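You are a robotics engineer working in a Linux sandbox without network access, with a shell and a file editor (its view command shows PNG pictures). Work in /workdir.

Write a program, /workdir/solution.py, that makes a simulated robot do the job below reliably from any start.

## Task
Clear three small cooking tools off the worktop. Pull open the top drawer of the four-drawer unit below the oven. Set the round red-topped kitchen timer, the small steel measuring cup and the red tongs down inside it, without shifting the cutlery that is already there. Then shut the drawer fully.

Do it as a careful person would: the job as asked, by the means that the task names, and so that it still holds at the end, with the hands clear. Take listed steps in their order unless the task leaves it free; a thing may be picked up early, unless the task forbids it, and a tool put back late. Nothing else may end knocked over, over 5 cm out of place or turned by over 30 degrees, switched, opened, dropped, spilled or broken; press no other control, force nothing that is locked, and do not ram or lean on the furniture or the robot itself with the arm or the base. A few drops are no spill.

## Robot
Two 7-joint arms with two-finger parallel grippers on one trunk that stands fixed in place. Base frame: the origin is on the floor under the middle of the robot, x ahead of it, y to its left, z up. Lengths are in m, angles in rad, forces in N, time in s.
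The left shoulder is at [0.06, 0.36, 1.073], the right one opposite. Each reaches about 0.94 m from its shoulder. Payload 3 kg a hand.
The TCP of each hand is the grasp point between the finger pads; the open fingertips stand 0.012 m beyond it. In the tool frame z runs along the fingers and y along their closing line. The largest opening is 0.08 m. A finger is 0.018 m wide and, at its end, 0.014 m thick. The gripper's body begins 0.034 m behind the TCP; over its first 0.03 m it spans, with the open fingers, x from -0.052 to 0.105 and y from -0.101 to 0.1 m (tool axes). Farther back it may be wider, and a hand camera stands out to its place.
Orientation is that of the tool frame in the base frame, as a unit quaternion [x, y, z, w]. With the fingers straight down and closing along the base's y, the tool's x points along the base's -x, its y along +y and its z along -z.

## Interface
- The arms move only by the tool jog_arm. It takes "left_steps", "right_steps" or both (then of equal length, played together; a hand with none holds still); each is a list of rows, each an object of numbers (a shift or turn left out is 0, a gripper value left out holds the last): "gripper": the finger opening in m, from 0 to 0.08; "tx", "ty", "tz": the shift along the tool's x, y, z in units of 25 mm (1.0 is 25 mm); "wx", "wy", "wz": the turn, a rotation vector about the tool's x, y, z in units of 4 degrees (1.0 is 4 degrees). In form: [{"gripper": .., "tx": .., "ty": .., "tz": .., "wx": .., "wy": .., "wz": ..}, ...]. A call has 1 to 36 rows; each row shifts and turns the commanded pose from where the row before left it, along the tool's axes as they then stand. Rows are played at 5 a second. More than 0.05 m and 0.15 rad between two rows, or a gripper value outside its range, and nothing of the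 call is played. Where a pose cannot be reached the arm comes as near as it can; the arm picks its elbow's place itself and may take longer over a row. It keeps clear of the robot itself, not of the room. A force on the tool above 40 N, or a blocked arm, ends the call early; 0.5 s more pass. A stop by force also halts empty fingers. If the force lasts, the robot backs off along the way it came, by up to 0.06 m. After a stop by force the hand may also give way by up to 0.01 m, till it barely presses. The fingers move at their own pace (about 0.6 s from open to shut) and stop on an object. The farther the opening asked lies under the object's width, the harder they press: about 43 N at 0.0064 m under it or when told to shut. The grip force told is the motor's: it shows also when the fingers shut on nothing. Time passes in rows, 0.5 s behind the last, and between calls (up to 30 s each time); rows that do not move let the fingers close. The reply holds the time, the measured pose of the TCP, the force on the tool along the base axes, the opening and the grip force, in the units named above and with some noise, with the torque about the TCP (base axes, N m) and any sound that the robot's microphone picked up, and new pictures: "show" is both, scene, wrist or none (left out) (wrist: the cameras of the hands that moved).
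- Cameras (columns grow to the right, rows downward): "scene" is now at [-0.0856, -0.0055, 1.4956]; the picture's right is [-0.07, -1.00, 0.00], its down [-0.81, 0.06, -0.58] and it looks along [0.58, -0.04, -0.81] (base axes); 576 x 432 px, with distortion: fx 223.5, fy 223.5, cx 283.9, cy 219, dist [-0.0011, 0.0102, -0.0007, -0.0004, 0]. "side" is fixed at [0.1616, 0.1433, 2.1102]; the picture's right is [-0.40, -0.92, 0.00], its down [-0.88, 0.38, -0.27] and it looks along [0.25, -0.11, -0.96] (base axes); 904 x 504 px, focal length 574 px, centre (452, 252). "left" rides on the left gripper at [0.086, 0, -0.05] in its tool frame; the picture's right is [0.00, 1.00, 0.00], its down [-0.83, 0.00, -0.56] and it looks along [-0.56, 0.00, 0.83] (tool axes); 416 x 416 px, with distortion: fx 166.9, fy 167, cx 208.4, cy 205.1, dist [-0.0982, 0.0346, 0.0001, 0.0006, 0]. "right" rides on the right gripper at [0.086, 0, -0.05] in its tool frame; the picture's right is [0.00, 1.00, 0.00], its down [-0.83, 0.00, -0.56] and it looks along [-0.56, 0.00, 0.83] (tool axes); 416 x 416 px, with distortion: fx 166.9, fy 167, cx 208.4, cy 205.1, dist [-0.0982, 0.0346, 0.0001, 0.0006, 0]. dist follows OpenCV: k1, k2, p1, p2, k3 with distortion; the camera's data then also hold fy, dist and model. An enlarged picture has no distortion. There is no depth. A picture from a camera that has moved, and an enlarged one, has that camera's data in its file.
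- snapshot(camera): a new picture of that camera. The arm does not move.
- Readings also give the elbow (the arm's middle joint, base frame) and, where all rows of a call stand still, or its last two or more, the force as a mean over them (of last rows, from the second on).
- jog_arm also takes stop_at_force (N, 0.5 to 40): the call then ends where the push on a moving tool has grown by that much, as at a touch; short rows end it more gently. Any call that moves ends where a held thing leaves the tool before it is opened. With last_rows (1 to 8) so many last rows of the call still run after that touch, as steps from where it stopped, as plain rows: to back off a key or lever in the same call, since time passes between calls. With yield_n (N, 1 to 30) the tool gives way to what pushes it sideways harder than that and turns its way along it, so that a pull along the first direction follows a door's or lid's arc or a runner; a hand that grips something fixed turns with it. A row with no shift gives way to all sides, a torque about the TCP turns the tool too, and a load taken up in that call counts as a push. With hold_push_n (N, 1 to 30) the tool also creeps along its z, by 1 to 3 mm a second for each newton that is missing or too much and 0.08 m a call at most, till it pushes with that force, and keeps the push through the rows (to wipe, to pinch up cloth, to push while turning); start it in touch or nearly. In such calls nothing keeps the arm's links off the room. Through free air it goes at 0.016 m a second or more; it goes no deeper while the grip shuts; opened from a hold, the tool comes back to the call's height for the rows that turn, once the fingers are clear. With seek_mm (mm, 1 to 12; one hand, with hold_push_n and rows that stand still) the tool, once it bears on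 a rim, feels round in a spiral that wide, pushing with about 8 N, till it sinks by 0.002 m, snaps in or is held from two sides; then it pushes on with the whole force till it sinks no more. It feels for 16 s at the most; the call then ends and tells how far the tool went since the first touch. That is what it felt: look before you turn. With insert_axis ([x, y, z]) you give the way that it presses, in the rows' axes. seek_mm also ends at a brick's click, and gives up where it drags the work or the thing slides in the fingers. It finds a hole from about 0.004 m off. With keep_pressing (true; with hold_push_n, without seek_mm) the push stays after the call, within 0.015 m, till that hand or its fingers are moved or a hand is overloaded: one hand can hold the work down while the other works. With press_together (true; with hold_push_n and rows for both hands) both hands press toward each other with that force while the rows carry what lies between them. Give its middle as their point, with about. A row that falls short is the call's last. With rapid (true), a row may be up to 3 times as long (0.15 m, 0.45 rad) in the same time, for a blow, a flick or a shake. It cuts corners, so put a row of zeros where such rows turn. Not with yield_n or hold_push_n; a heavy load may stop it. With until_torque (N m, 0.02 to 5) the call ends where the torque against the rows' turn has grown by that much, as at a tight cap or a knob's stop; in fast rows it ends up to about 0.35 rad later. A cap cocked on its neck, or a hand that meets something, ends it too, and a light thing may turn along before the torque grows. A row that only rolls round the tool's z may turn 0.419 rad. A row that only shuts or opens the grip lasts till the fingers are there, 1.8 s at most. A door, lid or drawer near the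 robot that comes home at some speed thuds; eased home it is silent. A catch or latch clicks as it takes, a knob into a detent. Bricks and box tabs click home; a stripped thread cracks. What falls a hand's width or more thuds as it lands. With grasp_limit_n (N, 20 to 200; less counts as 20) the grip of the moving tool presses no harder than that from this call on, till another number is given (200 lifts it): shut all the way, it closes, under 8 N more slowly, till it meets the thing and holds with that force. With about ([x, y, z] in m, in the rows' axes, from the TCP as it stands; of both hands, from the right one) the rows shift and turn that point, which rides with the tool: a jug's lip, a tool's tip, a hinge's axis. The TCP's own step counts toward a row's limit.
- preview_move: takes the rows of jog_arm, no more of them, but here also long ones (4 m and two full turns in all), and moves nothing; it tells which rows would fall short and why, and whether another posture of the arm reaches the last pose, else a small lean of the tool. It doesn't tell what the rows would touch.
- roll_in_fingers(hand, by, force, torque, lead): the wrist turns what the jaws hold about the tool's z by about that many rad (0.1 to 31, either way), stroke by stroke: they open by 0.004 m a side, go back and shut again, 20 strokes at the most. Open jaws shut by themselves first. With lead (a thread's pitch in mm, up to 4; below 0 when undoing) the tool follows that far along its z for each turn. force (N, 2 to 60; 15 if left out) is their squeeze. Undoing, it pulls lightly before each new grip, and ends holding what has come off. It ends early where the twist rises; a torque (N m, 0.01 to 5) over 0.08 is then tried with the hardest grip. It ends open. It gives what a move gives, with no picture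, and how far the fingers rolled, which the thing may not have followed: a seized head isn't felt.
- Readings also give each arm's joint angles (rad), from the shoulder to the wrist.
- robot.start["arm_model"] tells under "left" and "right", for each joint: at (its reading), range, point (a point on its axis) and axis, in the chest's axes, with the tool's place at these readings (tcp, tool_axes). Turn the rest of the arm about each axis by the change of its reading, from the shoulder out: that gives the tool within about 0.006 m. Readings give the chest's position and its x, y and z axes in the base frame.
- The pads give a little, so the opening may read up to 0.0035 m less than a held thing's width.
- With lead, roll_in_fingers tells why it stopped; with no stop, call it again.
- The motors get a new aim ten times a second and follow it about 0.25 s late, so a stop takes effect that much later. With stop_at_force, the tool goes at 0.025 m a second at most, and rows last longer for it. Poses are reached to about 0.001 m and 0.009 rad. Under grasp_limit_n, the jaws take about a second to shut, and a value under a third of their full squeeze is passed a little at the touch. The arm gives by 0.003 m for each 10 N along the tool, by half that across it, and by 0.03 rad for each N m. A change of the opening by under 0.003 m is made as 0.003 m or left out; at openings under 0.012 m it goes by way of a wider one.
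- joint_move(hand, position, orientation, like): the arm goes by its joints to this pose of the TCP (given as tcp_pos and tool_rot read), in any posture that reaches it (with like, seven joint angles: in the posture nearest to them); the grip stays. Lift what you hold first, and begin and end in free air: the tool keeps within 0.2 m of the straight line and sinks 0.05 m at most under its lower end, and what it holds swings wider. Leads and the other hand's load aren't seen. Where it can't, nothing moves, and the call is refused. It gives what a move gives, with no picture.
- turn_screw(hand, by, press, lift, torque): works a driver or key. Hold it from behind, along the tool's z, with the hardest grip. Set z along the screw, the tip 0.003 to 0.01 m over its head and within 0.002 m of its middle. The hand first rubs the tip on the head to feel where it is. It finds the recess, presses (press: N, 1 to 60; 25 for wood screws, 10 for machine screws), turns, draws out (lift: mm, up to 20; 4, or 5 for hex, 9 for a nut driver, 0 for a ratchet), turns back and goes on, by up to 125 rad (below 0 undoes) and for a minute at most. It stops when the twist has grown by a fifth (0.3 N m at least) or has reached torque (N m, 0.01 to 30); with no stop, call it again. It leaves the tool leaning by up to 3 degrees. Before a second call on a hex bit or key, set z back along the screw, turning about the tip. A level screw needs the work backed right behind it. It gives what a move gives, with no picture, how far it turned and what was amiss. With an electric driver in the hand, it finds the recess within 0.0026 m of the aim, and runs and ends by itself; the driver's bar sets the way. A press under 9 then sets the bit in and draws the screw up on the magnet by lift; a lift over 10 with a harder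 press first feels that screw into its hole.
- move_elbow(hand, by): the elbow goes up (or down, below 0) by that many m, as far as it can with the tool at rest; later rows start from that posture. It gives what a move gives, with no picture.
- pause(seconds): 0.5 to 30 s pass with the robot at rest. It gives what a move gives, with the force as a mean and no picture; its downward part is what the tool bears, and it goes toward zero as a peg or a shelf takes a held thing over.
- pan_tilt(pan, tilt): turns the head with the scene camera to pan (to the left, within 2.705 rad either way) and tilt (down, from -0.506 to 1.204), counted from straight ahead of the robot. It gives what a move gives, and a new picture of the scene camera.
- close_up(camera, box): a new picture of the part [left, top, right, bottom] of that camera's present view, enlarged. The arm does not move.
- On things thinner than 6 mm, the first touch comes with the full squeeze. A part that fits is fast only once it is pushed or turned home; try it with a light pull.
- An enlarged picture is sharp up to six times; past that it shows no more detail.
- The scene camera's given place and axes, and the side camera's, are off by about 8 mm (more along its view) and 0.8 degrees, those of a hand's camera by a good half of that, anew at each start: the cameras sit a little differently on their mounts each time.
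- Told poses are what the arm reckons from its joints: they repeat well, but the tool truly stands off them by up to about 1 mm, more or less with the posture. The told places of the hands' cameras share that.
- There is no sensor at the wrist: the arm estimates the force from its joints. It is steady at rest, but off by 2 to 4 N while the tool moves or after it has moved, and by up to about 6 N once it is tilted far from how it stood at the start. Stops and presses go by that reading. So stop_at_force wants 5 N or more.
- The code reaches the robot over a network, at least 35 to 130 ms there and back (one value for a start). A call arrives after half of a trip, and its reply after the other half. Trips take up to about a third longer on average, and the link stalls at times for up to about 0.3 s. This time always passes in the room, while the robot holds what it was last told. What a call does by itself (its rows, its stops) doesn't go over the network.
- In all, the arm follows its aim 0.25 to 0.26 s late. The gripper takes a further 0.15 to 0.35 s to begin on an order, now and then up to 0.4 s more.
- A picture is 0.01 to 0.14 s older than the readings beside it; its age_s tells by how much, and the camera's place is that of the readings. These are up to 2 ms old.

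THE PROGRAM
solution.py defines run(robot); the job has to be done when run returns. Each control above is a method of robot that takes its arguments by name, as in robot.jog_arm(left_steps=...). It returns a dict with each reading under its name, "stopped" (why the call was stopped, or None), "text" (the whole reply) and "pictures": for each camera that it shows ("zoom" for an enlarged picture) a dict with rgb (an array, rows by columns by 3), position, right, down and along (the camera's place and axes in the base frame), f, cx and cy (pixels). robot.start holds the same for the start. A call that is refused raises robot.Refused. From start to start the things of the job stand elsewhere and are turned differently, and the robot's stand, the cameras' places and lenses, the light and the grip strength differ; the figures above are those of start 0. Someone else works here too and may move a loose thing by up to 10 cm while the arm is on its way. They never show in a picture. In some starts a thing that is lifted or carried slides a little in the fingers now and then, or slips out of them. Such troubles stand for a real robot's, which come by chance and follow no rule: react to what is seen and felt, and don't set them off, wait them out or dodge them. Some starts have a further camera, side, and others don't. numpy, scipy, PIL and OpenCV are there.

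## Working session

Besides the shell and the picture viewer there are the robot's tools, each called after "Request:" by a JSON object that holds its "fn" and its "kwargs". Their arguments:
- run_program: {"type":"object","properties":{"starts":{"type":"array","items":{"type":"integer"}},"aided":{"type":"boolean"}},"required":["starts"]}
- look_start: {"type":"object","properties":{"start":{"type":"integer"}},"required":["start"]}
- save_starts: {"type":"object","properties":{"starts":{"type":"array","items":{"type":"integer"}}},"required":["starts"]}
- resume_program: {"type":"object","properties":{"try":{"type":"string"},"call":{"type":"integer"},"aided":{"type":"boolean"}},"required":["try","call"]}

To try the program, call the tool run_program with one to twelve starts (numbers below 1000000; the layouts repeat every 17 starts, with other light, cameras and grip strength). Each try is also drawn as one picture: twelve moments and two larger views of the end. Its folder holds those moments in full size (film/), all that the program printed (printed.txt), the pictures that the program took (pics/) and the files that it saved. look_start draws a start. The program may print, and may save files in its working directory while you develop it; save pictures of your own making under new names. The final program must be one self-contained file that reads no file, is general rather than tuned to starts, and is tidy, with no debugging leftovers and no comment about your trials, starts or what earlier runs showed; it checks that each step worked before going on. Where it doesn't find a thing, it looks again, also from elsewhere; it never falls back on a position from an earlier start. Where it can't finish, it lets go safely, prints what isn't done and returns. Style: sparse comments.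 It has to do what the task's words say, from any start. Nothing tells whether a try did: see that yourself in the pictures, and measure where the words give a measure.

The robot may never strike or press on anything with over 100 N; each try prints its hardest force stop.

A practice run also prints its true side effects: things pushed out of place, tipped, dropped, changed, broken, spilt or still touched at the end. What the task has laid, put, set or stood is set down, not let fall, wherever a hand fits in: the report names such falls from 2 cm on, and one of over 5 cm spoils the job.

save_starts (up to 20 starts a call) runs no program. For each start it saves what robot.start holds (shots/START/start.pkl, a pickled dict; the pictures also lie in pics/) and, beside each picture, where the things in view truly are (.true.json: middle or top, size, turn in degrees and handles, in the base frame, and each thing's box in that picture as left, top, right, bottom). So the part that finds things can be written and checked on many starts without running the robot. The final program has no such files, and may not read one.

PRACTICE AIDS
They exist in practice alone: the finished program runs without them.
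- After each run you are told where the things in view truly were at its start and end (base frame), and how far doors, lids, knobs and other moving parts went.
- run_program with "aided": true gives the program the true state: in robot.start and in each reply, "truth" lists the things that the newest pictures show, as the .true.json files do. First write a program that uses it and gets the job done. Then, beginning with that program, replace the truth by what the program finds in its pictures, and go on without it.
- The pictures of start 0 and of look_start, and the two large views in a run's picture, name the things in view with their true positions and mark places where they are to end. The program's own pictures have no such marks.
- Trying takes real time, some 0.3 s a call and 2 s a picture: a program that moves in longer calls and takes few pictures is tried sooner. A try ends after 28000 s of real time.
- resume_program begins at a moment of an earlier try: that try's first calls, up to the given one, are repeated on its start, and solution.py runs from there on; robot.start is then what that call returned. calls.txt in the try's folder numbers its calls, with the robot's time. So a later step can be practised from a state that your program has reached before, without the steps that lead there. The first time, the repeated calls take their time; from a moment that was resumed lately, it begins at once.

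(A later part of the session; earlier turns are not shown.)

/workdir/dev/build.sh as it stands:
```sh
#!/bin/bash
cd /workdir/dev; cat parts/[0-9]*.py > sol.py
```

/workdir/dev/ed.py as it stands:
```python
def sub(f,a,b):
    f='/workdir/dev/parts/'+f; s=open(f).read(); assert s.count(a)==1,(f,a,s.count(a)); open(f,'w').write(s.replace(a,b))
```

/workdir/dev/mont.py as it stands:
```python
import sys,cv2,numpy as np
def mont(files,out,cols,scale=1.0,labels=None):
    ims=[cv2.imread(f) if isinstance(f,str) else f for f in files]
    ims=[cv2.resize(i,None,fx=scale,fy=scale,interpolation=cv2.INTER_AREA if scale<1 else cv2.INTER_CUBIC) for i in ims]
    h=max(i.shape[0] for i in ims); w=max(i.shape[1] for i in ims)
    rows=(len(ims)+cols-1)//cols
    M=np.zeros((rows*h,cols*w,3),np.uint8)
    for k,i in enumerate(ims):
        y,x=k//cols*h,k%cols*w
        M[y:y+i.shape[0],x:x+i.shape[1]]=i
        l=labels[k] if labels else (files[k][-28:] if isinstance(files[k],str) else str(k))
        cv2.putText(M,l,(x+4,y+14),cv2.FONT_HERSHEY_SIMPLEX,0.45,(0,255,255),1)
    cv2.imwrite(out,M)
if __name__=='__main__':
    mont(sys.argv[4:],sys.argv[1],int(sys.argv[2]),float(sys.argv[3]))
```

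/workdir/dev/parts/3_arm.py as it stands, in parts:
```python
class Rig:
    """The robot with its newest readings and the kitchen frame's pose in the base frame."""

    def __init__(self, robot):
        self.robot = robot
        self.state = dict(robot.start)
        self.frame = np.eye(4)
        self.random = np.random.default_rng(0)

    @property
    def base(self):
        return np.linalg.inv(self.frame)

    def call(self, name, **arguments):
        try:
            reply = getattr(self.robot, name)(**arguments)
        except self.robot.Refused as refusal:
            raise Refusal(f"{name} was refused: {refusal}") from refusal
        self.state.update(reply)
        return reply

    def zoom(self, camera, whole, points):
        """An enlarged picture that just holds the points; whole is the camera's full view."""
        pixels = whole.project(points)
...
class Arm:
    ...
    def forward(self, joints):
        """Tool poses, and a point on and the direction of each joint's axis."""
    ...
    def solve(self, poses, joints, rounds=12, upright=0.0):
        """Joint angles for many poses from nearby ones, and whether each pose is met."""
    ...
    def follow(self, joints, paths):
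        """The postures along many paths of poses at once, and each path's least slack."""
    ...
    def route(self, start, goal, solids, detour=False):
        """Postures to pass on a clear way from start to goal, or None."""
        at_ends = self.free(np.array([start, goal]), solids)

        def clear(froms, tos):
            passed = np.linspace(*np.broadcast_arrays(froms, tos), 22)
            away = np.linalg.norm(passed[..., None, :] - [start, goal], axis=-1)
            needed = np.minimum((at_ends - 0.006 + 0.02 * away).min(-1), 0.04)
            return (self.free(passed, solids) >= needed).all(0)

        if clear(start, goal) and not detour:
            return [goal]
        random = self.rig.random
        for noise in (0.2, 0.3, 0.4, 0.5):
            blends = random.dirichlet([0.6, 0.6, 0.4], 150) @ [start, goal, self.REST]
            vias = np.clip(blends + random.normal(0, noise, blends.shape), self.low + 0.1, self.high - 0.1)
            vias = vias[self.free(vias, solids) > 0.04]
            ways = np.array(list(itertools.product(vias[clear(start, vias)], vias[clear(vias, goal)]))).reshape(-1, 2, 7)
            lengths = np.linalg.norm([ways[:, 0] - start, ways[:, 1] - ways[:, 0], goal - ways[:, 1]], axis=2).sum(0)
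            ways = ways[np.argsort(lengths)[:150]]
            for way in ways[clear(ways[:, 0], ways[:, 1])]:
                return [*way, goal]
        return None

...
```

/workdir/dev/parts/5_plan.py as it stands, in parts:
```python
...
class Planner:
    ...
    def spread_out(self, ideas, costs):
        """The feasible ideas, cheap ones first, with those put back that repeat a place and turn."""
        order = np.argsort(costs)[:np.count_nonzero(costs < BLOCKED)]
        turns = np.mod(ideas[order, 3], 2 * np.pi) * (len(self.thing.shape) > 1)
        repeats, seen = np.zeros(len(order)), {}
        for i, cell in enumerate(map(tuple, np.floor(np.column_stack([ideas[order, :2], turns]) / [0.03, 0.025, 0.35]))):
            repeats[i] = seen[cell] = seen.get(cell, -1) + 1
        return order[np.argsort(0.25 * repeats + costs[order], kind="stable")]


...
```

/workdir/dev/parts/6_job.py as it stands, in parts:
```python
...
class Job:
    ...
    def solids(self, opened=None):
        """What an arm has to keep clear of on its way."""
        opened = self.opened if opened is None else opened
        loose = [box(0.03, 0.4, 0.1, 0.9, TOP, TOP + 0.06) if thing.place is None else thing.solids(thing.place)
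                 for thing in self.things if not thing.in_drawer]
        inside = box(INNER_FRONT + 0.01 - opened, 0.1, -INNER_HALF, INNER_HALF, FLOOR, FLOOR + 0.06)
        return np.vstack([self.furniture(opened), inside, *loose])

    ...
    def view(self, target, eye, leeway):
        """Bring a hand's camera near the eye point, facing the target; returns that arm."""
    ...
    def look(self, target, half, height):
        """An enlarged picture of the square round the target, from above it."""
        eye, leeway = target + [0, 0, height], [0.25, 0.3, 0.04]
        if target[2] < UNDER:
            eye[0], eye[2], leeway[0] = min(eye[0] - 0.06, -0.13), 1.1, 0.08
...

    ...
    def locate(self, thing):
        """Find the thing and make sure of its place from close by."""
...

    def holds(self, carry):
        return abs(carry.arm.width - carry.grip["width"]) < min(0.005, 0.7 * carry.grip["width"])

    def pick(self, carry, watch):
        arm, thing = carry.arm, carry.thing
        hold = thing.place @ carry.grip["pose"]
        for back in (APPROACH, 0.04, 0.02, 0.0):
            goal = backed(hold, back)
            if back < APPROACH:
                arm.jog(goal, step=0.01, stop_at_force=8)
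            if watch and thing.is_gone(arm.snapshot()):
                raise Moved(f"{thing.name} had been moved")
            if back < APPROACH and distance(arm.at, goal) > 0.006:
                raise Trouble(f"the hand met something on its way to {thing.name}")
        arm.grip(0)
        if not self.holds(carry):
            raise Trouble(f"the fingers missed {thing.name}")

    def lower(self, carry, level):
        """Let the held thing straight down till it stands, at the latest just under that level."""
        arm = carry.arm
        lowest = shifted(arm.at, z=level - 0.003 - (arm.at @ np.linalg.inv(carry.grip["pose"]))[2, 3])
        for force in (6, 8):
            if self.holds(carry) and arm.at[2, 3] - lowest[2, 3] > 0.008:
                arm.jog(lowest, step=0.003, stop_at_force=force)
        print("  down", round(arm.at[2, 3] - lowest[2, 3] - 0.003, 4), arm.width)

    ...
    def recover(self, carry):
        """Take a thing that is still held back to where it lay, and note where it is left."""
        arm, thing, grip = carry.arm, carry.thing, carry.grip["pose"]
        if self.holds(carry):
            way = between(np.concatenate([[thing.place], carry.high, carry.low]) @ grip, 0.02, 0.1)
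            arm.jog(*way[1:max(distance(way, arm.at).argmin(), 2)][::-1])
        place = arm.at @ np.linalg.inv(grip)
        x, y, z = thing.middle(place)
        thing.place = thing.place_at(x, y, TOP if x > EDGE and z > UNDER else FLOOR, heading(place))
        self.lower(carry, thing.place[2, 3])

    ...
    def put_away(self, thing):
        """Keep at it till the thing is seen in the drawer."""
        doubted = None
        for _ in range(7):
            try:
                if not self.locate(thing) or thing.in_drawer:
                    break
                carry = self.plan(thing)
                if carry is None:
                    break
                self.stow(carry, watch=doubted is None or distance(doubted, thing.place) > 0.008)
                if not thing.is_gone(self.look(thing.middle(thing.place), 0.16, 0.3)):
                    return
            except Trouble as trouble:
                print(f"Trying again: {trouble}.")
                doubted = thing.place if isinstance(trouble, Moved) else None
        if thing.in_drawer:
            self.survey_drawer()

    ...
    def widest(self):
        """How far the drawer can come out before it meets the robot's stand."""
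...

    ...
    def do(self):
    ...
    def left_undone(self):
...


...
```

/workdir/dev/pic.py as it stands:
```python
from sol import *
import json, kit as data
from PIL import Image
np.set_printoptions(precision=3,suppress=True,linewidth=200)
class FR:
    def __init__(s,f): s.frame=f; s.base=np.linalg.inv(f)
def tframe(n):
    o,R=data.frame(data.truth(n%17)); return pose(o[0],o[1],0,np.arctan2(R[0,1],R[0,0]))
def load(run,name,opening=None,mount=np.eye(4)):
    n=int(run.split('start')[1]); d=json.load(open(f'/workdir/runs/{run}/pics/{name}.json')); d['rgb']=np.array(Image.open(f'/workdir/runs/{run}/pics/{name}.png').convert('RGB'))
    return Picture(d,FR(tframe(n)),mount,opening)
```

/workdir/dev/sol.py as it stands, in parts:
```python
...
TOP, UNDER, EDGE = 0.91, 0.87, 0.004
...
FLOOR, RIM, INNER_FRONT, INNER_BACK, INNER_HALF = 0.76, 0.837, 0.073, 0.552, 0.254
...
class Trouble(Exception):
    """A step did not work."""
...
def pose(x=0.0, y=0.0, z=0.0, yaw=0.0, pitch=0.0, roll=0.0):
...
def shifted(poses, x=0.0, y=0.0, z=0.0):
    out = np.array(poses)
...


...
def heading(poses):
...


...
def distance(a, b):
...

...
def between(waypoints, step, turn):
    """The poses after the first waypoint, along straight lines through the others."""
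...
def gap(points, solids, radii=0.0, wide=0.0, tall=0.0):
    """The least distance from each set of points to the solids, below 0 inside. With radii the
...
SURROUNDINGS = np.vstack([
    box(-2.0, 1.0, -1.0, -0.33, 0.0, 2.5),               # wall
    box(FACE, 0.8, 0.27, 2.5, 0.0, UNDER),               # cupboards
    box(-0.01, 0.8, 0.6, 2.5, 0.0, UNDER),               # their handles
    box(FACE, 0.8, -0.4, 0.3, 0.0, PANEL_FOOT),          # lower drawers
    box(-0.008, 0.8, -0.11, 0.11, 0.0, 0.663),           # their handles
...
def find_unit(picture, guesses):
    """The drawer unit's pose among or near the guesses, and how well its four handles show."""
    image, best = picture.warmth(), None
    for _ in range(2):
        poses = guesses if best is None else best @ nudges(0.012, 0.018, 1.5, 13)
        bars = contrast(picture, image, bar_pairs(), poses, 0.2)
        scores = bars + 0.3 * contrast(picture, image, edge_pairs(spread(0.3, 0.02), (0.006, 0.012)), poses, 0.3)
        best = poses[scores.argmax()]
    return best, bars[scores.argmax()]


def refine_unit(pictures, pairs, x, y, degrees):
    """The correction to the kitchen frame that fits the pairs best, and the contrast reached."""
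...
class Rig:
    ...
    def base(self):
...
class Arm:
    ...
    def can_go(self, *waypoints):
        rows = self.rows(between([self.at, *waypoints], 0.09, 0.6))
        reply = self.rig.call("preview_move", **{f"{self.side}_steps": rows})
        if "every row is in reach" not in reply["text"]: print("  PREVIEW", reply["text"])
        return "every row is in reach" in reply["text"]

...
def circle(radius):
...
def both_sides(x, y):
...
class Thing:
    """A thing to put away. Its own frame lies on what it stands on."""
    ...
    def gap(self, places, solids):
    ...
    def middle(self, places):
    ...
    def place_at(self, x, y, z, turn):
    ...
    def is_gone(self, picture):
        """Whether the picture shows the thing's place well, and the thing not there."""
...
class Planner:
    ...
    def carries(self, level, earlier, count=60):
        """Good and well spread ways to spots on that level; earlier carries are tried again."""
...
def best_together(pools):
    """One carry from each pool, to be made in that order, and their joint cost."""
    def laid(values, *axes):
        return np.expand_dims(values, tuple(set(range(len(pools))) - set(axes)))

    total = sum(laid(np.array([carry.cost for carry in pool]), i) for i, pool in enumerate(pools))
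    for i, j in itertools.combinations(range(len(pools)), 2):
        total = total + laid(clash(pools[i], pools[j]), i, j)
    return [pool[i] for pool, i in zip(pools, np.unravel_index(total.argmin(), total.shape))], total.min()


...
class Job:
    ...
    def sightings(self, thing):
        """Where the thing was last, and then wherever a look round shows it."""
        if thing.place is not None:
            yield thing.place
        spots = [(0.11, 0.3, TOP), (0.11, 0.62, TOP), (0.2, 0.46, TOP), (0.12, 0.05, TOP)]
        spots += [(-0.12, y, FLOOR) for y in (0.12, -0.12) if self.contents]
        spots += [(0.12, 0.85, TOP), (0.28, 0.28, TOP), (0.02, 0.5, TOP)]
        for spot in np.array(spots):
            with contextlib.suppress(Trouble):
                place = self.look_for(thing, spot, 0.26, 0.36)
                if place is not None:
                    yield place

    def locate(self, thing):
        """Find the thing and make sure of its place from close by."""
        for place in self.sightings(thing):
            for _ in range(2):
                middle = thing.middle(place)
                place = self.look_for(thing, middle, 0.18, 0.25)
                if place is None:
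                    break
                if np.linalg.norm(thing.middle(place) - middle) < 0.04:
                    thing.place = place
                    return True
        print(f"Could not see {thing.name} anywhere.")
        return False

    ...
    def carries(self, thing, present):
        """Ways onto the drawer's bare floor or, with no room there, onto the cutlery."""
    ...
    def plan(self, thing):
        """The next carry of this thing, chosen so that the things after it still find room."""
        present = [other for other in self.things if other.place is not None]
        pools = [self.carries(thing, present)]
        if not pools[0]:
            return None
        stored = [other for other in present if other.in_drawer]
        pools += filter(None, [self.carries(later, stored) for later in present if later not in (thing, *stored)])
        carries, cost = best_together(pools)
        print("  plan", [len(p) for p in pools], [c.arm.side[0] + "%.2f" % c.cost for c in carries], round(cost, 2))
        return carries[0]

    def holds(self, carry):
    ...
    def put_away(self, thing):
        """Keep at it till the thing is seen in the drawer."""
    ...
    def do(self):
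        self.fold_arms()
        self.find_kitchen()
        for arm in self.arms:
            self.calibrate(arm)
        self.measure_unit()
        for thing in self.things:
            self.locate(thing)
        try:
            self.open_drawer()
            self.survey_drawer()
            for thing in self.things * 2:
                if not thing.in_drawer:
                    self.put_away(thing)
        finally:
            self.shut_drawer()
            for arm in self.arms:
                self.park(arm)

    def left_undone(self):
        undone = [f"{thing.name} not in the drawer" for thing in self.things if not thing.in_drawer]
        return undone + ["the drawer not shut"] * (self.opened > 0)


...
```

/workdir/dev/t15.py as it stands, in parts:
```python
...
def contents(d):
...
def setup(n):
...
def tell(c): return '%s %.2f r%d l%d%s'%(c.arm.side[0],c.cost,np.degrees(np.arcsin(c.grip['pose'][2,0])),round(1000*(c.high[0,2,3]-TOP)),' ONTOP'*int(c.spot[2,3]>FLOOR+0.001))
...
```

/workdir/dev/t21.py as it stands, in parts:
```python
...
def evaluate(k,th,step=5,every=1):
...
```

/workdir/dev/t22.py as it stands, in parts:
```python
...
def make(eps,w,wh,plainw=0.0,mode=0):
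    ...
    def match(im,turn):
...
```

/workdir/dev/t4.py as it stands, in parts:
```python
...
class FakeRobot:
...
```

```bash
cd /workdir/dev; cat > t23.py <<'E'
from t21 import *
import t22,dataclasses
def parts(oriented):
    if oriented: a,b=t22.make(0.04,0,0.0),t22.make(0.04,0,1.0)
    else:
        h=np.linspace(0.047,0.115,40); a,b=cup(),cup()
        a.marked=np.vstack([circle(0.038),circle(0.039)]); a.plain=np.vstack([circle(0.045),circle(0.048)]); b.marked=both_sides(h,0.0095); b.plain=np.vstack([both_sides(h,0.016),both_sides(h,0.019)])
    th=t22.make(0.04,0,0.3) if oriented else cup()
    th.match=lambda im,t:np.minimum(a.match(im,t),b.match(im,t)); return th
evaluate(1,parts(int(sys.argv[1])),step=8,every=1 if sys.argv[1]=='0' else 2)
E
export OMP_NUM_THREADS=1; time (python3 t23.py 0 > e1.txt 2>&1 & python3 -W ignore t23.py 1 > e2.txt 2>&1; wait); cat e1.txt e2.txt
```

```text
 true 48 low [0.26, 0.37, 0.41, 0.41, 0.43, 0.45, 0.45, 0.46] median 0.65 ('022_start41', '037_zoom') 
 false [0.37, 0.35, 0.32, 0.32, 0.31, 0.29, 0.29, 0.27] [('020_start37', '043_zoom', '0.23', '0.35'), ('019_start6', '045_zoom', '0.35', '0.73')]
 true 22 low [0.55, 0.59, 0.61, 0.66, 0.68, 0.69, 0.69, 0.7] median 0.76 ('020_start39', '039_zoom') 
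 false [0.46, 0.39, 0.39, 0.37, 0.36, 0.35, 0.35, 0.35] [('022_start49', '039_zoom', '0.15', '0.93'), ('022_start41', '040_zoom', '0.11', '0.9')]
real	4m44.433s
user	7m18.234s
sys	0m3.475s
```

```bash
cd /workdir/runs; python3 ../dev/mont.py ../dev/m3.png 4 0.85 022_start41/pics/037_zoom.png 020_start37/pics/043_zoom.png 022_start49/pics/039_zoom.png 020_start38/pics/025_zoom.png
```

```text
(no output)
```

View /workdir/dev/m3.png

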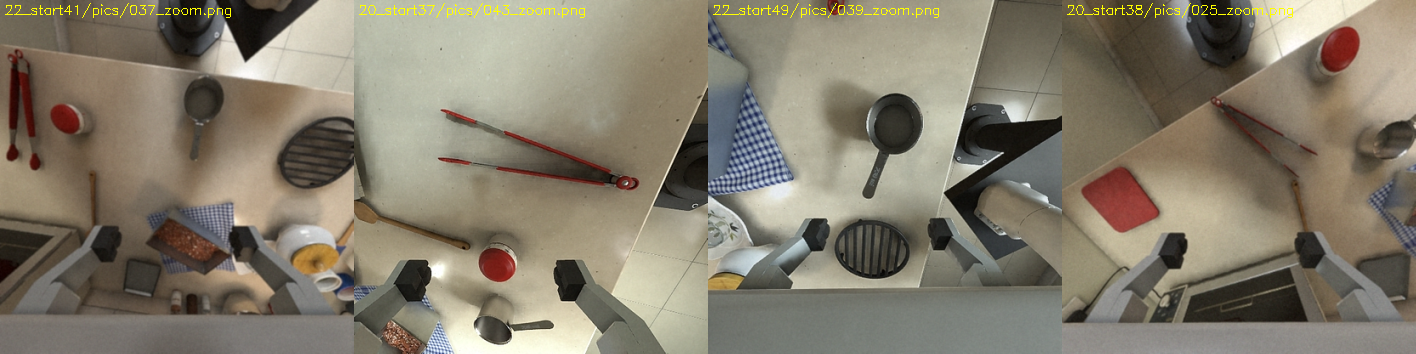

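```bash
cd /workdir/dev; grep -h -B6 " down " ../runs/0{18,20,22}*/log.txt | grep -E " down " | awk '{print $5}' | sort -n | uniq -c | awk '{printf "%s:%s ",$2,$1}'; echo; cat t4.py | head -30; python3 - <<'E'
from t15 import *
for n in range(17):
    j=setup(n); F=j.rig.frame
    print(n,F[:2,3],round(np.degrees(heading(F))),'robot at',j.rig.base[:2,3],'d %.2f'%j.opened,[t.middle(t.place)[:2] for t in j.things],[round(float(min(np.linalg.norm(t.middle(t.place)-a.shoulder) for a in j.arms)),2) for t in j.things])
E
```

```text
0.0:7 0.0036:2 0.0038:1 0.0045:1 0.0046:2 0.0047:2 0.005:2 0.0109:1 0.011:1 0.0118:2 0.0119:1 0.013:3 0.0131:1 0.0136:1 0.0139:1 0.0173:1 0.0174:2 0.0175:2 0.0177:3 0.0178:2 0.0187:1 0.0189:1 0.019:1 0.0191:1 0.0192:1 0.0195:1 0.0196:2 0.022:1 0.061:4 0.0612:2 0.0613:2 0.0614:4 0.0616:3 0.0617:2 0.0618:1 
from sol import *; import kit,pickle,time
class FakeRobot:
    class Refused(Exception): pass
    def __init__(s,n): s.start=pickle.load(open(f'/workdir/shots/{n}/start.pkl','rb'))
def true_frame(n):
    o,R=kit.frame(kit.truth(n%17)); return pose(o[0],o[1],0,np.arctan2(R[0,1],R[0,0]))
def err(F,n):
    E=np.linalg.inv(true_frame(n))@F; return np.round([E[0,3]*1000,E[1,3]*1000,np.degrees(heading(E))],1)
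if __name__=='__main__':
  for n in range(34):
    rig=Rig(FakeRobot(n)); p=Picture(rig.state['pictures']['scene'],rig); t=time.time()
    e,s=find_counter(p); u,s2=find_unit(p,e)
    print(n,err(e,n),round(s,2),err(u,n),round(s2,2),round(time.time()-t,1))
  a=Arm(rig,'left'); print(a.forward(a.REST)[0].round(3), len(PALM), len(FINGER))
0 [ 0.62 -0.21] 0 robot at [-0.62  0.21] d 0.47 [array([0.04, 0.2 ]), array([0.1 , 0.59]), array([0.22, 0.19])] [0.71, 0.68, 0.86]
1 [ 0.87 -0.07] 45 robot at [-0.57  0.66] d 0.47 [array([0.1 , 0.54]), array([0.15, 0.74]), array([0.1 , 0.26])] [0.52, 0.47, 0.74]
2 [ 0.8  -0.14] 45 robot at [-0.47  0.66] d 0.47 [array([0.23, 0.54]), array([0.1 , 0.38]), array([0.11, 0.26])] [0.55, 0.58, 0.7]
3 [ 0.62 -0.21] 0 robot at [-0.62  0.21] d 0.47 [array([0.2 , 0.36]), array([0.19, 0.51]), array([0.18, 0.19])] [0.81, 0.76, 0.83]
4 [0.77 0.11] 45 robot at [-0.62  0.46] d 0.47 [array([0.06, 0.51]), array([0.25, 0.59]), array([0.13, 0.34])] [0.44, 0.6, 0.58]
5 [0.8  0.07] 45 robot at [-0.62  0.51] d 0.47 [array([0.11, 0.3 ]), array([0.2 , 0.62]), array([0.21, 0.33])] [0.62, 0.55, 0.69]
6 [0.59 0.14] 45 robot at [-0.52  0.31] d 0.33 [array([0.15, 0.32]), array([0.13, 0.65]), array([0.21, 0.33])] [0.45, 0.41, 0.5]
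7 [0.8 0. ] 45 robot at [-0.57  0.56] d 0.47 [array([0.14, 0.36]), array([0.08, 0.65]), array([0.15, 0.21])] [0.61, 0.41, 0.72]
8 [0.73 0.14] 45 robot at [-0.62  0.42] d 0.47 [array([0.25, 0.24]), array([0.21, 0.69]), array([0.18, 0.45])] [0.71, 0.55, 0.56]
9 [ 0.87 -0.07] 45 robot at [-0.57  0.66] d 0.47 [array([0.08, 0.28]), array([0.08, 0.52]), array([0.2 , 0.28])] [0.71, 0.52, 0.77]
10 [0.66 0.  ] 45 robot at [-0.47  0.46] d 0.43 [array([0.2 , 0.35]), array([0.22, 0.48]), array([0.2 , 0.22])] [0.53, 0.46, 0.61]
11 [0.77 0.04] 45 robot at [-0.57  0.51] d 0.47 [array([0.11, 0.26]), array([0.12, 0.41]), array([0.23, 0.3 ])] [0.63, 0.53, 0.68]
12 [0.77 0.11] 45 robot at [-0.62  0.47] d 0.47 [array([0.05, 0.38]), array([0.18, 0.66]), array([0.22, 0.24])] [0.51, 0.53, 0.71]
13 [ 0.77 -0.27] 0 robot at [-0.77  0.27] d 0.47 [array([0.19, 0.42]), array([0.16, 0.72]), array([0.12, 0.2 ])] [0.94, 0.89, 0.89]
14 [ 0.62 -0.21] 0 robot at [-0.62  0.21] d 0.47 [array([0.2 , 0.43]), array([0.13, 0.57]), array([0.21, 0.23])] [0.79, 0.71, 0.86]
15 [ 0.87 -0.07] 45 robot at [-0.57  0.66] d 0.47 [array([0.07, 0.44]), array([0.13, 0.7 ]), array([0.2 , 0.41])] [0.58, 0.46, 0.68]
16 [0.8  0.07] 45 robot at [-0.62  0.51] d 0.47 [array([0.13, 0.53]), array([0.22, 0.67]), array([0.14, 0.22])] [0.51, 0.57, 0.71]
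```

```bash
cd /workdir/dev; python3 - <<'E'
from ed import sub
J='6_job.py'
sub(J,'''    def holds(self, carry):
        return abs(carry.arm.width - carry.grip["width"]) < min(0.005, 0.7 * carry.grip["width"])

''','')
sub(J,'''        arm.grip(0)
        if not self.holds(carry):
            raise Trouble(f"the fingers missed {thing.name}")''','''        if abs(arm.grip(0) - carry.grip["width"]) > 0.005 or not arm.loaded:
            raise Trouble(f"the fingers missed {thing.name}")''')
sub(J,'if self.holds(carry) and arm.at','if arm.loaded and arm.at')
sub(J,'''        if not self.holds(carry):
            raise Trouble(f"{carry.thing.name} slipped''','''        if not arm.loaded:
            raise Trouble(f"{carry.thing.name} slipped''')
sub(J,'''        if self.holds(carry):
            way''','''        arm.grip(0)
        if arm.loaded:
            way''')
sub('3_arm.py','''    @property
    def at(self):''','''    @property
    def loaded(self):
        """Whether the shut fingers have something between them."""
        return self.width > 0.001

    @property
    def at(self):''')
sub(J,'''                if not self.locate(thing) or thing.in_drawer:
                    break
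''','''                thing.stored = self.locate(thing) and thing.in_drawer
                if thing.place is None or thing.in_drawer:
                    break
''') if False else None
E
./build.sh; cat > t24.py <<'E'
# kinematic dry run of the whole job on made-up layouts
from t15 import *
import traceback
msgs=[]
sol.print=lambda *a:msgs.append(a[0]) if not a[0].startswith(' ') else None
class K(Arm):
    q=None; w=0.08; expect=0.013
    joints=property(lambda s:s.q); width=property(lambda s:s.w); at=property(lambda s:s.forward(s.q)[0])
    def jog(s,*wp,step=0.025,turn=0.1,**o):
        P=between([s.at,*wp],0.03,0.15); home=step==0.002 and 'stop_at_force' in o
        if home: P=shifted(P[-1:],x=-0.012)
        al,sl=s.follow(s.q[None],P[None]); s.q=s.solve(P[-1:],al[:,-1])[0][0]; return home
    def swing(s,g,piece=0): s.q=np.array(g)
    def can_go(s,*w): return True
    def grip(s,w): s.w=w or s.expect; return s.w
    def picture(s,p): return None
    def snapshot(s): return None
class J(Job):
    def slide(s,h,e):
        for a in s.arms: a.expect=h.thickness
        return super().slide(h,e)
    def stow(s,c,watch):
        c.arm.expect=float(c.grip['width']); super().stow(c,False); s.made.append(c)
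    def look_for(s,t,c,half,h): s.look(c,half,h); return s.true[t] if not t.in_drawer else t.place
    def find_kitchen(s): pass
    def fold_arms(s): pass
    def calibrate(s,a): pass
    def measure_unit(s):
        for y in (0.6,0.15): s.view(np.array([EDGE,y,UNDER]),np.array([-0.15,y,1.15]),[0.07,0.45,0.05])
    def survey_drawer(s):
        s.contents=contents(s.opened); s.d=s.opened
        for y in (0.12,-0.12):
            x=min(0.31-s.opened,-0.06); s.view(np.array([x,y,FLOOR]),np.array([min(x,-0.17),y,1.13]),[0.06,0.3,0.04])
Thing.is_gone=lambda s,p:False
def make(seed):
    rng=np.random.default_rng(seed); j=J(FakeRobot(0)); j.arms=[K(j.rig,s) for s in ('left','right')]; j.made=[]; j.d=0
    for a in j.arms: a.q=a.REST.copy()
    while True:
        if rng.random()<0.65: h,x,y=45,rng.uniform(-0.7,-0.44),rng.uniform(0.3,0.74)
        else: h,x,y=0,rng.uniform(-0.8,-0.58),rng.uniform(0.18,0.45)
        j.rig.frame=np.linalg.inv(pose(x,y,0,-np.radians(h)))
        if j.widest()>0.32: break
    j.true={}
    for t in j.things:
        others=np.vstack([SURROUNDINGS]+[o.solids(p) for o,p in j.true.items()])
        for _ in range(9999):
            P=t.place_at(rng.uniform(0.04,0.25),rng.uniform(0.18,0.75),TOP,rng.uniform(-np.pi,np.pi)*(len(t.shape)>1))
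            if t.gap(P,others)>0.02 and t.solids(P)[:,0].min()>0.015 and min(np.linalg.norm(t.middle(P)-a.shoulder) for a in j.arms)<0.9: break
        j.true[t]=P
    return j,(h,round(x,2),round(y,2))
if __name__=='__main__':
  for seed in map(int,sys.argv[1:]):
    j,where=make(seed); msgs.clear(); t=time.time()
    try: j.do()
    except Trouble as e: msgs.append('STOPPED %s'%e)
    except Exception: msgs.append(traceback.format_exc())
    print('FAIL' if j.left_undone() else 'OK',seed,where,'d %.2f'%j.d,[tell(c) for c in j.made],msgs,j.left_undone(),'%.0fs'%(time.time()-t),flush=True)
E
export OMP_NUM_THREADS=1 OPENBLAS_NUM_THREADS=1; (timeout 560 python3 t24.py $(seq 0 2 80) > fz1.txt 2>&1 & timeout 560 python3 t24.py $(seq 1 2 80) > fz2.txt 2>&1; wait); cat fz1.txt fz2.txt | cut -c1-330
```

```text
OK 0 (45, -0.63, 0.32) d 0.45 ['l 0.10 r0 l35', 'l 0.07 r14 l35', 'l 0.24 r0 l35'] [] [] 72s
OK 2 (45, -0.62, 0.66) d 0.47 ['r 0.50 r53 l85', 'l 0.41 r19 l35', 'l 0.47 r14 l35'] [] [] 86s
OK 4 (0, -0.69, 0.44) d 0.47 ['r 0.19 r53 l35', 'r 0.11 r14 l35', 'l 0.53 r29 l35'] [] [] 96s
OK 6 (45, -0.61, 0.46) d 0.47 ['l 0.15 r14 l85', 'l 0.04 r0 l35', 'l 0.12 r0 l35'] [] [] 71s
OK 8 (45, -0.44, 0.44) d 0.39 ['l 0.33 r-14 l85', 'l 0.04 r0 l35', 'l 3.33 r14 l35 ONTOP'] [] [] 153s
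OK 1 (0, -0.73, 0.29) d 0.47 ['l 0.46 r-42 l85', 'r 0.29 r19 l35', 'l 0.50 r14 l35'] [] [] 113s
FAIL 3 (45, -0.64, 0.65) d 0.00 [] ['STOPPED the drawer could not be opened'] ['the timer not in the drawer', 'the measuring cup not in the drawer', 'the tongs not in the drawer'] 5s
OK 5 (0, -0.62, 0.32) d 0.46 ['r 0.01 r0 l35', 'l 0.40 r0 l55', 'r 0.24 r14 l35'] [] [] 102s
OK 7 (45, -0.47, 0.64) d 0.47 ['r 0.05 r0 l55', 'l 0.35 r0 l55', 'r 0.21 r-14 l35'] [] [] 92s
OK 9 (0, -0.74, 0.34) d 0.47 ['l 0.53 r53 l55', 'l 0.69 r45 l55', 'r 0.12 r14 l35'] [] [] 117s
OK 11 (45, -0.57, 0.56) d 0.47 ['r 0.17 r54 l35', 'l 0.07 r0 l35', 'l 0.32 r0 l35'] [] [] 94s
```

```bash
cd /workdir/dev; python3 - <<'E'
from ed import sub
J='6_job.py'
sub(J,'''                if not self.locate(thing) or thing.in_drawer:
                    break
                carry = self.plan(thing)
                if carry is None:
                    break
                self.stow(carry, watch=doubted is None or distance(doubted, thing.place) > 0.008)
                if not thing.is_gone(self.look(thing.middle(thing.place), 0.16, 0.3)):
                    return
''','''                if not self.locate(thing):
                    break
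                if thing.in_drawer:
                    thing.stored = True
                    break
                carry = self.plan(thing)
                if carry is None:
                    print(f"Found no way to carry {thing.name} into the drawer.")
                    break
                self.stow(carry, watch=doubted is None or distance(doubted, thing.place) > 0.008)
                thing.stored = not thing.is_gone(self.look(thing.middle(thing.place), 0.16, 0.3))
                if thing.stored:
                    return
''')
sub(J,'''                if not thing.in_drawer:
                    self.put_away(thing)''','''                if not thing.stored:
                    self.put_away(thing)''')
sub(J,'''[f"{thing.name} not in the drawer" for thing in self.things if not thing.in_drawer]''','''[f"{thing.name} not seen in the drawer" for thing in self.things if not thing.stored]''')
sub(J,'''        carries, cost = best_together(pools)
        print("  plan", [len(p) for p in pools], [c.arm.side[0] + "%.2f" % c.cost for c in carries], round(cost, 2))
        return carries[0]
''','''        print("  plan", [len(p) for p in pools], [c.arm.side[0] + "%.2f" % c.cost for c in best_together(pools)])
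        return best_together(pools)[0]
''')
sub('5_plan.py','''in that order, and their joint cost."""''','''in that order, with the least joint cost."""''')
sub('5_plan.py','total.shape))], total.min()','total.shape))]')
sub('3_arm.py','''        if "every row is in reach" not in reply["text"]: print("  PREVIEW", reply["text"])
''','')
sub(J,'''            for _ in range(2):
                middle = thing.middle(place)
                place = self.look_for(thing, middle, 0.18, 0.25)
                if place is None:
                    break
                if np.linalg.norm(thing.middle(place) - middle) < 0.04:
                    thing.place = place
                    return True
''','''            with contextlib.suppress(Trouble):
                if self.confirm(thing, place):
                    return True
''')
sub(J,'''    def locate(self, thing):
        """Find the thing and make sure of its place from close by."""
''','''    def confirm(self, thing, place):
        """Make sure of the thing's place from close by."""
        for _ in range(2):
            middle = thing.middle(place)
            place = self.look_for(thing, middle, 0.18, 0.25)
            if place is None:
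                break
            if np.linalg.norm(thing.middle(place) - middle) < 0.04:
                thing.place = place
                return True
        return False

    def locate(self, thing):
''')
E
./build.sh; cat > final.py <<'E'
import ast
s=open('/workdir/dev/sol.py').read(); L=s.split('\n'); drop=set()
for n in ast.walk(ast.parse(s)):
    if isinstance(n,ast.Expr) and isinstance(n.value,ast.Call) and getattr(n.value.func,'id','')=='print':
        a=n.value.args[0]
        if isinstance(a,ast.Constant) and a.value.startswith('  '): drop|=set(range(n.lineno-1,n.end_lineno))
out='\n'.join(l for i,l in enumerate(L) if i not in drop); ast.parse(out)
open('/workdir/dev/final_solution.py','w').write(out)
print(len(out.split('\n')),'lines; long:'); [print(i+1,len(l),l.strip()[:60]) for i,l in enumerate(out.split('\n')) if len(l)>120]
E
python3 final.py; python3 -m pyflakes final_solution.py 2>&1 | head; grep -n "print(" final_solution.py
```

```text
1435 lines; long:
565 121 ways = np.array(list(itertools.product(vias[clear(start, via
980 121 for i, cell in enumerate(map(tuple, np.floor(np.column_stack
python3.13: No module named pyflakes
1176:        print(f"Could not see {thing.name} anywhere.")
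1301:                    print(f"Found no way to carry {thing.name} into the drawer.")
1308:                print(f"Trying again: {trouble}.")
1379:                print(f"Trying again: {trouble}.")
1432:        print(f"Stopped: {trouble}.")
1434:    print(f"Not done: {', '.join(undone)}." if undone else "All three are in the drawer and it is shut.")
```

```bash
cd /workdir/dev; python3 - <<'E'
from ed import sub
sub('3_arm.py','''            ways = np.array(list(itertools.product(vias[clear(start, vias)], vias[clear(vias, goal)]))).reshape(-1, 2, 7)
''','''            pairs = itertools.product(vias[clear(start, vias)], vias[clear(vias, goal)])
            ways = np.array(list(pairs)).reshape(-1, 2, 7)
''')
sub('5_plan.py','''        repeats, seen = np.zeros(len(order)), {}
        for i, cell in enumerate(map(tuple, np.floor(np.column_stack([ideas[order, :2], turns]) / [0.03, 0.025, 0.35]))):
''','''        cells = np.floor(np.column_stack([ideas[order, :2], turns]) / [0.03, 0.025, 0.35])
        repeats, seen = np.zeros(len(order)), {}
        for i, cell in enumerate(map(tuple, cells)):
''')
E
./build.sh; python3 final.py; cat ../solution.py
```

```text
1437 lines; long:
import sys; sys.path.insert(0,'/workdir/dev')
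from dbg import run
```

Request:
{"fn": "run_program", "kwargs": {"starts": [57,61,64,52,53,54,55,56,58,60], "aided": true}}

```text
start 57: the program ran to its end; ended at 422 s after 198 calls; force stops 0; side effects: none; picture: runs/023_start57/film.png
truly, at the start (base frame, m): top drawer middle [0.761, 0.316, 0.779], slid to 0.0 (shut 0.0, open 0.475); kitchen timer middle [0.465, 0.474, 0.927], turned -48.0 degrees; measuring cup middle [0.247, 0.688, 0.936], turned -13.0 degrees; tongs middle [0.523, 0.53, 0.925], turned -45.0 degrees; dial middle [0.465, 0.474, 0.958], turned to 0.0 degrees (shut 0.0, open 355.0); wooden spatula middle [0.636, 0.693, 0.916], turned 39.0 degrees; pot holder middle [0.757, 0.142, 0.916]
truly, at the end (base frame, m): top drawer middle [0.761, 0.316, 0.779], slid to 0.0 (shut 0.0, open 0.475); kitchen timer middle [0.667, 0.242, 0.778], turned -63.0 degrees; measuring cup middle [0.859, 0.295, 0.786], turned -108.0 degrees; tongs middle [0.711, 0.357, 0.782], turned -40.0 degrees
truly, parts that move: top drawer slides from 0 (shut) to 475 (open) mm: 0 at the start, 0 to 333.8 on the way, 0 at the end; dial turns from 0 (shut) to 355 (open) degrees: 0 at the start, 0 to 0 on the way, 0 at the end; oven door turns from 0 (shut) to 88 (open) degrees: 0 at the start, 0 to 0 on the way, 0 at the end; oven mode dial turns from 0 (shut) to 120 (open) degrees: 0 at the start, 0 to 0 on the way, 0 at the end; oven timer dial turns from 0 (shut) to 270 (open) degrees: 0 at the start, 0 to 0 on the way, 0 at the end; oven temperature dial turns from 0 (shut) to 250 (open) degrees: 0 at the start, 0 to 0 on the way, 0 at the end; second drawer slides from 0 (shut) to 475 (open) mm: 0 at the start, 0 to 0 on the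 way, 0 at the end; third drawer slides from 0 (shut) to 475 (open) mm: 0 at the start, 0 to 0 on the way, 0 at the end
Trying again: the tongs had been moved.
All three are in the drawer and it is shut.

start 61: the program ran to its end; ended at 429 s after 194 calls; force stops 0; side effects: none; picture: runs/023_start61/film.png
truly, at the start (base frame, m): top drawer middle [0.832, 0.174, 0.779], slid to 0.0 (shut 0.0, open 0.475); kitchen timer middle [0.558, 0.39, 0.927], turned 143.0 degrees; measuring cup middle [0.459, 0.513, 0.936], turned 123.0 degrees; tongs middle [0.639, 0.313, 0.925], turned 53.0 degrees; dial middle [0.558, 0.39, 0.958], turned to 0.0 degrees (shut 0.0, open 355.0); pot holder middle [0.827, 0.0, 0.916]
truly, at the end (base frame, m): top drawer middle [0.832, 0.174, 0.779], slid to 0.0007 (shut 0.0, open 0.475); kitchen timer middle [0.766, 0.053, 0.778], turned -51.0 degrees; measuring cup middle [0.804, 0.331, 0.786], turned -147.0 degrees; tongs middle [1.004, 0.208, 0.775], turned -12.0 degrees
truly, parts that move: top drawer slides from 0 (shut) to 475 (open) mm: 0 at the start, 0 to 428.3 on the way, 0.7 at the end; dial turns from 0 (shut) to 355 (open) degrees: 0 at the start, 0 to 0 on the way, 0 at the end; oven door turns from 0 (shut) to 88 (open) degrees: 0 at the start, 0 to 0 on the way, 0 at the end; oven mode dial turns from 0 (shut) to 120 (open) degrees: 0 at the start, 0 to 0 on the way, 0 at the end; oven temperature dial turns from 0 (shut) to 250 (open) degrees: 0 at the start, 0 to 0 on the way, 0 at the end; oven timer dial turns from 0 (shut) to 270 (open) degrees: 0 at the start, 0 to 0 on the way, 0 at the end; oven rack slides from 0 (shut) to 160 (open) mm: 0 at the start, 0 to 0 on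 the way, 0 at the end; second drawer slides from 0 (shut) to 475 (open) mm: 0 at the start, 0 to 0 on the way, 0 at the end
Trying again: the measuring cup had been moved.
All three are in the drawer and it is shut.

start 64: the program ran to its end; ended at 435 s after 204 calls; force stops 0; side effects: none; picture: runs/023_start64/film.png
truly, at the start (base frame, m): top drawer middle [1.012, -0.265, 0.779], slid to 0.0 (shut 0.0, open 0.475); kitchen timer middle [0.96, 0.156, 0.927], turned -165.0 degrees; measuring cup middle [0.935, 0.431, 0.936], turned -82.0 degrees; tongs middle [0.887, -0.049, 0.925], turned 10.0 degrees; dial middle [0.96, 0.156, 0.958], turned to 0.0 degrees (shut 0.0, open 355.0); pot holder middle [0.885, -0.385, 0.916]
truly, at the end (base frame, m): top drawer middle [1.012, -0.265, 0.779], slid to 0.0 (shut 0.0, open 0.475); kitchen timer middle [1.177, -0.119, 0.778], turned -131.0 degrees; measuring cup middle [1.133, -0.325, 0.786], turned -94.0 degrees; tongs middle [1.137, -0.186, 0.775], turned -3.0 degrees
truly, parts that move: top drawer slides from 0 (shut) to 475 (open) mm: 0 at the start, 0 to 467.8 on the way, 0 at the end; dial turns from 0 (shut) to 355 (open) degrees: 0 at the start, 0 to 0 on the way, 0 at the end; second drawer slides from 0 (shut) to 475 (open) mm: 0 at the start, 0 to 0 on the way, 0 at the end; third drawer slides from 0 (shut) to 475 (open) mm: 0 at the start, 0 to 0 on the way, 0 at the end
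All three are in the drawer and it is shut.

start 52: the program ran to its end; ended at 424 s after 194 calls; force stops 0; side effects: none; picture: runs/023_start52/film.png
truly, at the start (base frame, m): top drawer middle [1.044, 0.104, 0.779], slid to 0.0 (shut 0.0, open 0.475); kitchen timer middle [0.555, 0.383, 0.927], turned 74.0 degrees; measuring cup middle [0.459, 0.585, 0.936], turned 83.0 degrees; tongs middle [0.768, 0.179, 0.925], turned -115.0 degrees; dial middle [0.555, 0.383, 0.958], turned to 0.0 degrees (shut 0.0, open 355.0)
truly, at the end (base frame, m): top drawer middle [1.044, 0.104, 0.779], slid to 0.0 (shut 0.0, open 0.475); kitchen timer middle [1.045, 0.263, 0.778], turned 74.0 degrees; measuring cup middle [0.979, 0.314, 0.786], turned -135.0 degrees; tongs middle [1.148, 0.219, 0.775], turned -68.0 degrees
truly, parts that move: top drawer slides from 0 (shut) to 475 (open) mm: 0 at the start, 0 to 465.5 on the way, 0 at the end; dial turns from 0 (shut) to 355 (open) degrees: 0 at the start, 0 to 0 on the way, 0 at the end; oven door turns from 0 (shut) to 88 (open) degrees: 0 at the start, 0 to 0 on the way, 0 at the end; second drawer slides from 0 (shut) to 475 (open) mm: 0 at the start, 0 to 0 on the way, 0 at the end; third drawer slides from 0 (shut) to 475 (open) mm: 0 at the start, 0 to 0 on the way, 0 at the end; right base cupboard door turns from 0 (shut) to 108 (open) degrees: 0 at the start, 0 to 0 on the way, 0 at the end
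All three are in the drawer and it is shut.

start 53: the program ran to its end; ended at 518 s after 230 calls; force stops 0; side effects: none; picture: runs/023_start53/film.png
truly, at the start (base frame, m): top drawer middle [0.973, 0.033, 0.779], slid to 0.0 (shut 0.0, open 0.475); kitchen timer middle [0.585, 0.404, 0.927], turned 96.0 degrees; measuring cup middle [0.577, 0.191, 0.936], turned -157.0 degrees; tongs middle [0.701, 0.107, 0.925], turned -148.0 degrees; dial middle [0.585, 0.404, 0.958], turned to 0.0 degrees (shut 0.0, open 355.0)
truly, at the end (base frame, m): top drawer middle [0.973, 0.033, 0.779], slid to 0.0002 (shut 0.0, open 0.475); kitchen timer middle [1.028, 0.162, 0.778], turned 100.0 degrees; measuring cup middle [0.937, 0.201, 0.786], turned -119.0 degrees; tongs middle [1.118, 0.058, 0.775], turned -30.0 degrees
truly, parts that move: top drawer slides from 0 (shut) to 475 (open) mm: 0 at the start, 0 to 467.6 on the way, 0.2 at the end; dial turns from 0 (shut) to 355 (open) degrees: 0 at the start, 0 to 0.1 on the way, 0.1 at the end; oven door turns from 0 (shut) to 88 (open) degrees: 0 at the start, 0 to 0 on the way, 0 at the end; second drawer slides from 0 (shut) to 475 (open) mm: 0 at the start, 0 to 0 on the way, 0 at the end; third drawer slides from 0 (shut) to 475 (open) mm: 0 at the start, 0 to 0 on the way, 0 at the end
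Trying again: the left hand was stopped: stopped in row 7 (left hand): the held thing left the tool; the commanded pose is now the measured one.
Trying again: the measuring cup had been moved.
All three are in the drawer and it is shut.

start 54: the program ran to its end; ended at 390 s after 179 calls; force stops 0; side effects: none; picture: runs/023_start54/film.png
truly, at the start (base frame, m): top drawer middle [0.862, -0.215, 0.779], slid to 0.0 (shut 0.0, open 0.475); kitchen timer middle [0.821, 0.142, 0.927], turned 93.0 degrees; measuring cup middle [0.784, 0.281, 0.936], turned -147.0 degrees; tongs middle [0.804, -0.01, 0.925], turned -9.0 degrees; pot holder middle [0.735, -0.335, 0.916]; dial middle [0.821, 0.142, 0.958], turned to 0.0 degrees (shut 0.0, open 355.0)
truly, at the end (base frame, m): top drawer middle [0.862, -0.215, 0.779], slid to 0.0 (shut 0.0, open 0.475); kitchen timer middle [0.995, -0.054, 0.778], turned 93.0 degrees; measuring cup middle [0.964, -0.13, 0.786], turned 163.0 degrees; tongs middle [0.993, -0.3, 0.775], turned -70.0 degrees
truly, parts that move: top drawer slides from 0 (shut) to 475 (open) mm: 0 at the start, 0 to 462.4 on the way, 0 at the end; dial turns from 0 (shut) to 355 (open) degrees: 0 at the start, 0 to 0 on the way, 0 at the end; oven door turns from 0 (shut) to 88 (open) degrees: 0 at the start, 0 to 0 on the way, 0 at the end; second drawer slides from 0 (shut) to 475 (open) mm: 0 at the start, 0 to 0 on the way, 0 at the end; third drawer slides from 0 (shut) to 475 (open) mm: 0 at the start, 0 to 0 on the way, 0 at the end
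All three are in the drawer and it is shut.

start 55: the program ran to its end; ended at 391 s after 184 calls; force stops 0; side effects: none; picture: runs/023_start55/film.png
truly, at the start (base frame, m): top drawer middle [0.938, 0.281, 0.779], slid to 0.0 (shut 0.0, open 0.475); kitchen timer middle [0.445, 0.507, 0.927], turned 111.0 degrees; measuring cup middle [0.501, 0.703, 0.936], turned 166.0 degrees; tongs middle [0.602, 0.448, 0.925], turned 76.0 degrees; dial middle [0.445, 0.507, 0.958], turned to 0.0 degrees (shut 0.0, open 355.0)
truly, at the end (base frame, m): top drawer middle [0.938, 0.281, 0.779], slid to 0.0 (shut 0.0, open 0.475); kitchen timer middle [1.024, 0.425, 0.778], turned -34.0 degrees; measuring cup middle [0.93, 0.461, 0.786], turned -133.0 degrees; tongs middle [1.094, 0.3, 0.775], turned -35.0 degrees
truly, parts that move: top drawer slides from 0 (shut) to 475 (open) mm: 0 at the start, 0 to 468.1 on the way, 0 at the end; dial turns from 0 (shut) to 355 (open) degrees: 0 at the start, 0 to 0.1 on the way, 0 at the end; oven door turns from 0 (shut) to 88 (open) degrees: 0 at the start, 0 to 0 on the way, 0 at the end; second drawer slides from 0 (shut) to 475 (open) mm: 0 at the start, 0 to 0 on the way, 0 at the end; third drawer slides from 0 (shut) to 475 (open) mm: 0 at the start, 0 to 0 on the way, 0 at the end; right base cupboard door turns from 0 (shut) to 108 (open) degrees: 0 at the start, 0 to 0 on the way, 0 at the end
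Trying again: the tongs had been moved.
All three are in the drawer and it is shut.

start 56: the program ran to its end; ended at 392 s after 184 calls; force stops 0; side effects: none; picture: runs/023_start56/film.png
truly, at the start (base frame, m): top drawer middle [0.973, 0.246, 0.779], slid to 0.0 (shut 0.0, open 0.475); kitchen timer middle [0.662, 0.363, 0.927], turned 15.0 degrees; measuring cup middle [0.502, 0.626, 0.936], turned -93.0 degrees; tongs middle [0.735, 0.46, 0.925], turned -45.0 degrees; dial middle [0.662, 0.363, 0.958], turned to 0.0 degrees (shut 0.0, open 355.0); wooden spatula middle [0.848, 0.623, 0.916], turned 39.0 degrees
truly, at the end (base frame, m): top drawer middle [0.973, 0.246, 0.779], slid to -0.0 (shut 0.0, open 0.475); kitchen timer middle [1.044, 0.409, 0.778], turned 15.0 degrees; measuring cup middle [0.945, 0.444, 0.786], turned -92.0 degrees; tongs middle [1.114, 0.279, 0.775], turned -34.0 degrees
truly, parts that move: top drawer slides from 0 (shut) to 475 (open) mm: 0 at the start, 0 to 464.1 on the way, -0 at the end; dial turns from 0 (shut) to 355 (open) degrees: 0 at the start, 0 to 0 on the way, 0 at the end; oven door turns from 0 (shut) to 88 (open) degrees: 0 at the start, 0 to 0 on the way, 0 at the end; second drawer slides from 0 (shut) to 475 (open) mm: 0 at the start, 0 to 0 on the way, 0 at the end; third drawer slides from 0 (shut) to 475 (open) mm: 0 at the start, 0 to 0 on the way, 0 at the end
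All three are in the drawer and it is shut.

start 58: the program ran to its end; ended at 440 s after 209 calls; force stops 0; side effects: none; picture: runs/023_start58/film.png
truly, at the start (base frame, m): top drawer middle [0.973, 0.174, 0.779], slid to 0.0 (shut 0.0, open 0.475); kitchen timer middle [0.644, 0.351, 0.927], turned -105.0 degrees; measuring cup middle [0.414, 0.538, 0.936], turned 45.0 degrees; tongs middle [0.753, 0.274, 0.925], turned 29.0 degrees; dial middle [0.644, 0.351, 0.958], turned to 0.0 degrees (shut 0.0, open 355.0)
truly, at the end (base frame, m): top drawer middle [0.973, 0.174, 0.779], slid to 0.0 (shut 0.0, open 0.475); kitchen timer middle [1.024, 0.354, 0.778], turned -105.0 degrees; measuring cup middle [0.935, 0.354, 0.786], turned -90.0 degrees; tongs middle [1.145, 0.219, 0.775], turned -17.0 degrees
truly, parts that move: top drawer slides from 0 (shut) to 475 (open) mm: 0 at the start, 0 to 466.5 on the way, 0 at the end; dial turns from 0 (shut) to 355 (open) degrees: 0 at the start, 0 to 0 on the way, 0 at the end; oven door turns from 0 (shut) to 88 (open) degrees: 0 at the start, 0 to 0 on the way, 0 at the end; second drawer slides from 0 (shut) to 475 (open) mm: 0 at the start, 0 to 0 on the way, 0 at the end; third drawer slides from 0 (shut) to 475 (open) mm: 0 at the start, 0 to 0 on the way, 0 at the end
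Trying again: the tongs had been moved.
All three are in the drawer and it is shut.

start 60: the program ran to its end; ended at 494 s after 219 calls; force stops 0; side effects: none; picture: runs/023_start60/film.png
truly, at the start (base frame, m): top drawer middle [1.044, 0.104, 0.779], slid to 0.0 (shut 0.0, open 0.475); kitchen timer middle [0.725, 0.187, 0.927], turned 82.0 degrees; measuring cup middle [0.564, 0.332, 0.936], turned -70.0 degrees; tongs middle [0.826, 0.275, 0.925], turned -39.0 degrees; dial middle [0.725, 0.187, 0.958], turned to 0.0 degrees (shut 0.0, open 355.0)
truly, at the end (base frame, m): top drawer middle [1.044, 0.104, 0.779], slid to 0.0 (shut 0.0, open 0.475); kitchen timer middle [1.15, 0.232, 0.778], turned 84.0 degrees; measuring cup middle [1.256, 0.147, 0.786], turned -126.0 degrees; tongs middle [1.095, 0.219, 0.775], turned -47.0 degrees
truly, parts that move: top drawer slides from 0 (shut) to 475 (open) mm: 0 at the start, 0 to 466.1 on the way, 0 at the end; dial turns from 0 (shut) to 355 (open) degrees: 0 at the start, 0 to 0.1 on the way, 0 at the end; oven door turns from 0 (shut) to 88 (open) degrees: 0 at the start, 0 to 0 on the way, 0 at the end; second drawer slides from 0 (shut) to 475 (open) mm: 0 at the start, 0 to 0 on the way, 0 at the end; third drawer slides from 0 (shut) to 475 (open) mm: 0 at the start, 0 to 0 on the way, 0 at the end
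Trying again: the timer had been moved.
All three are in the drawer and it is shut.
```

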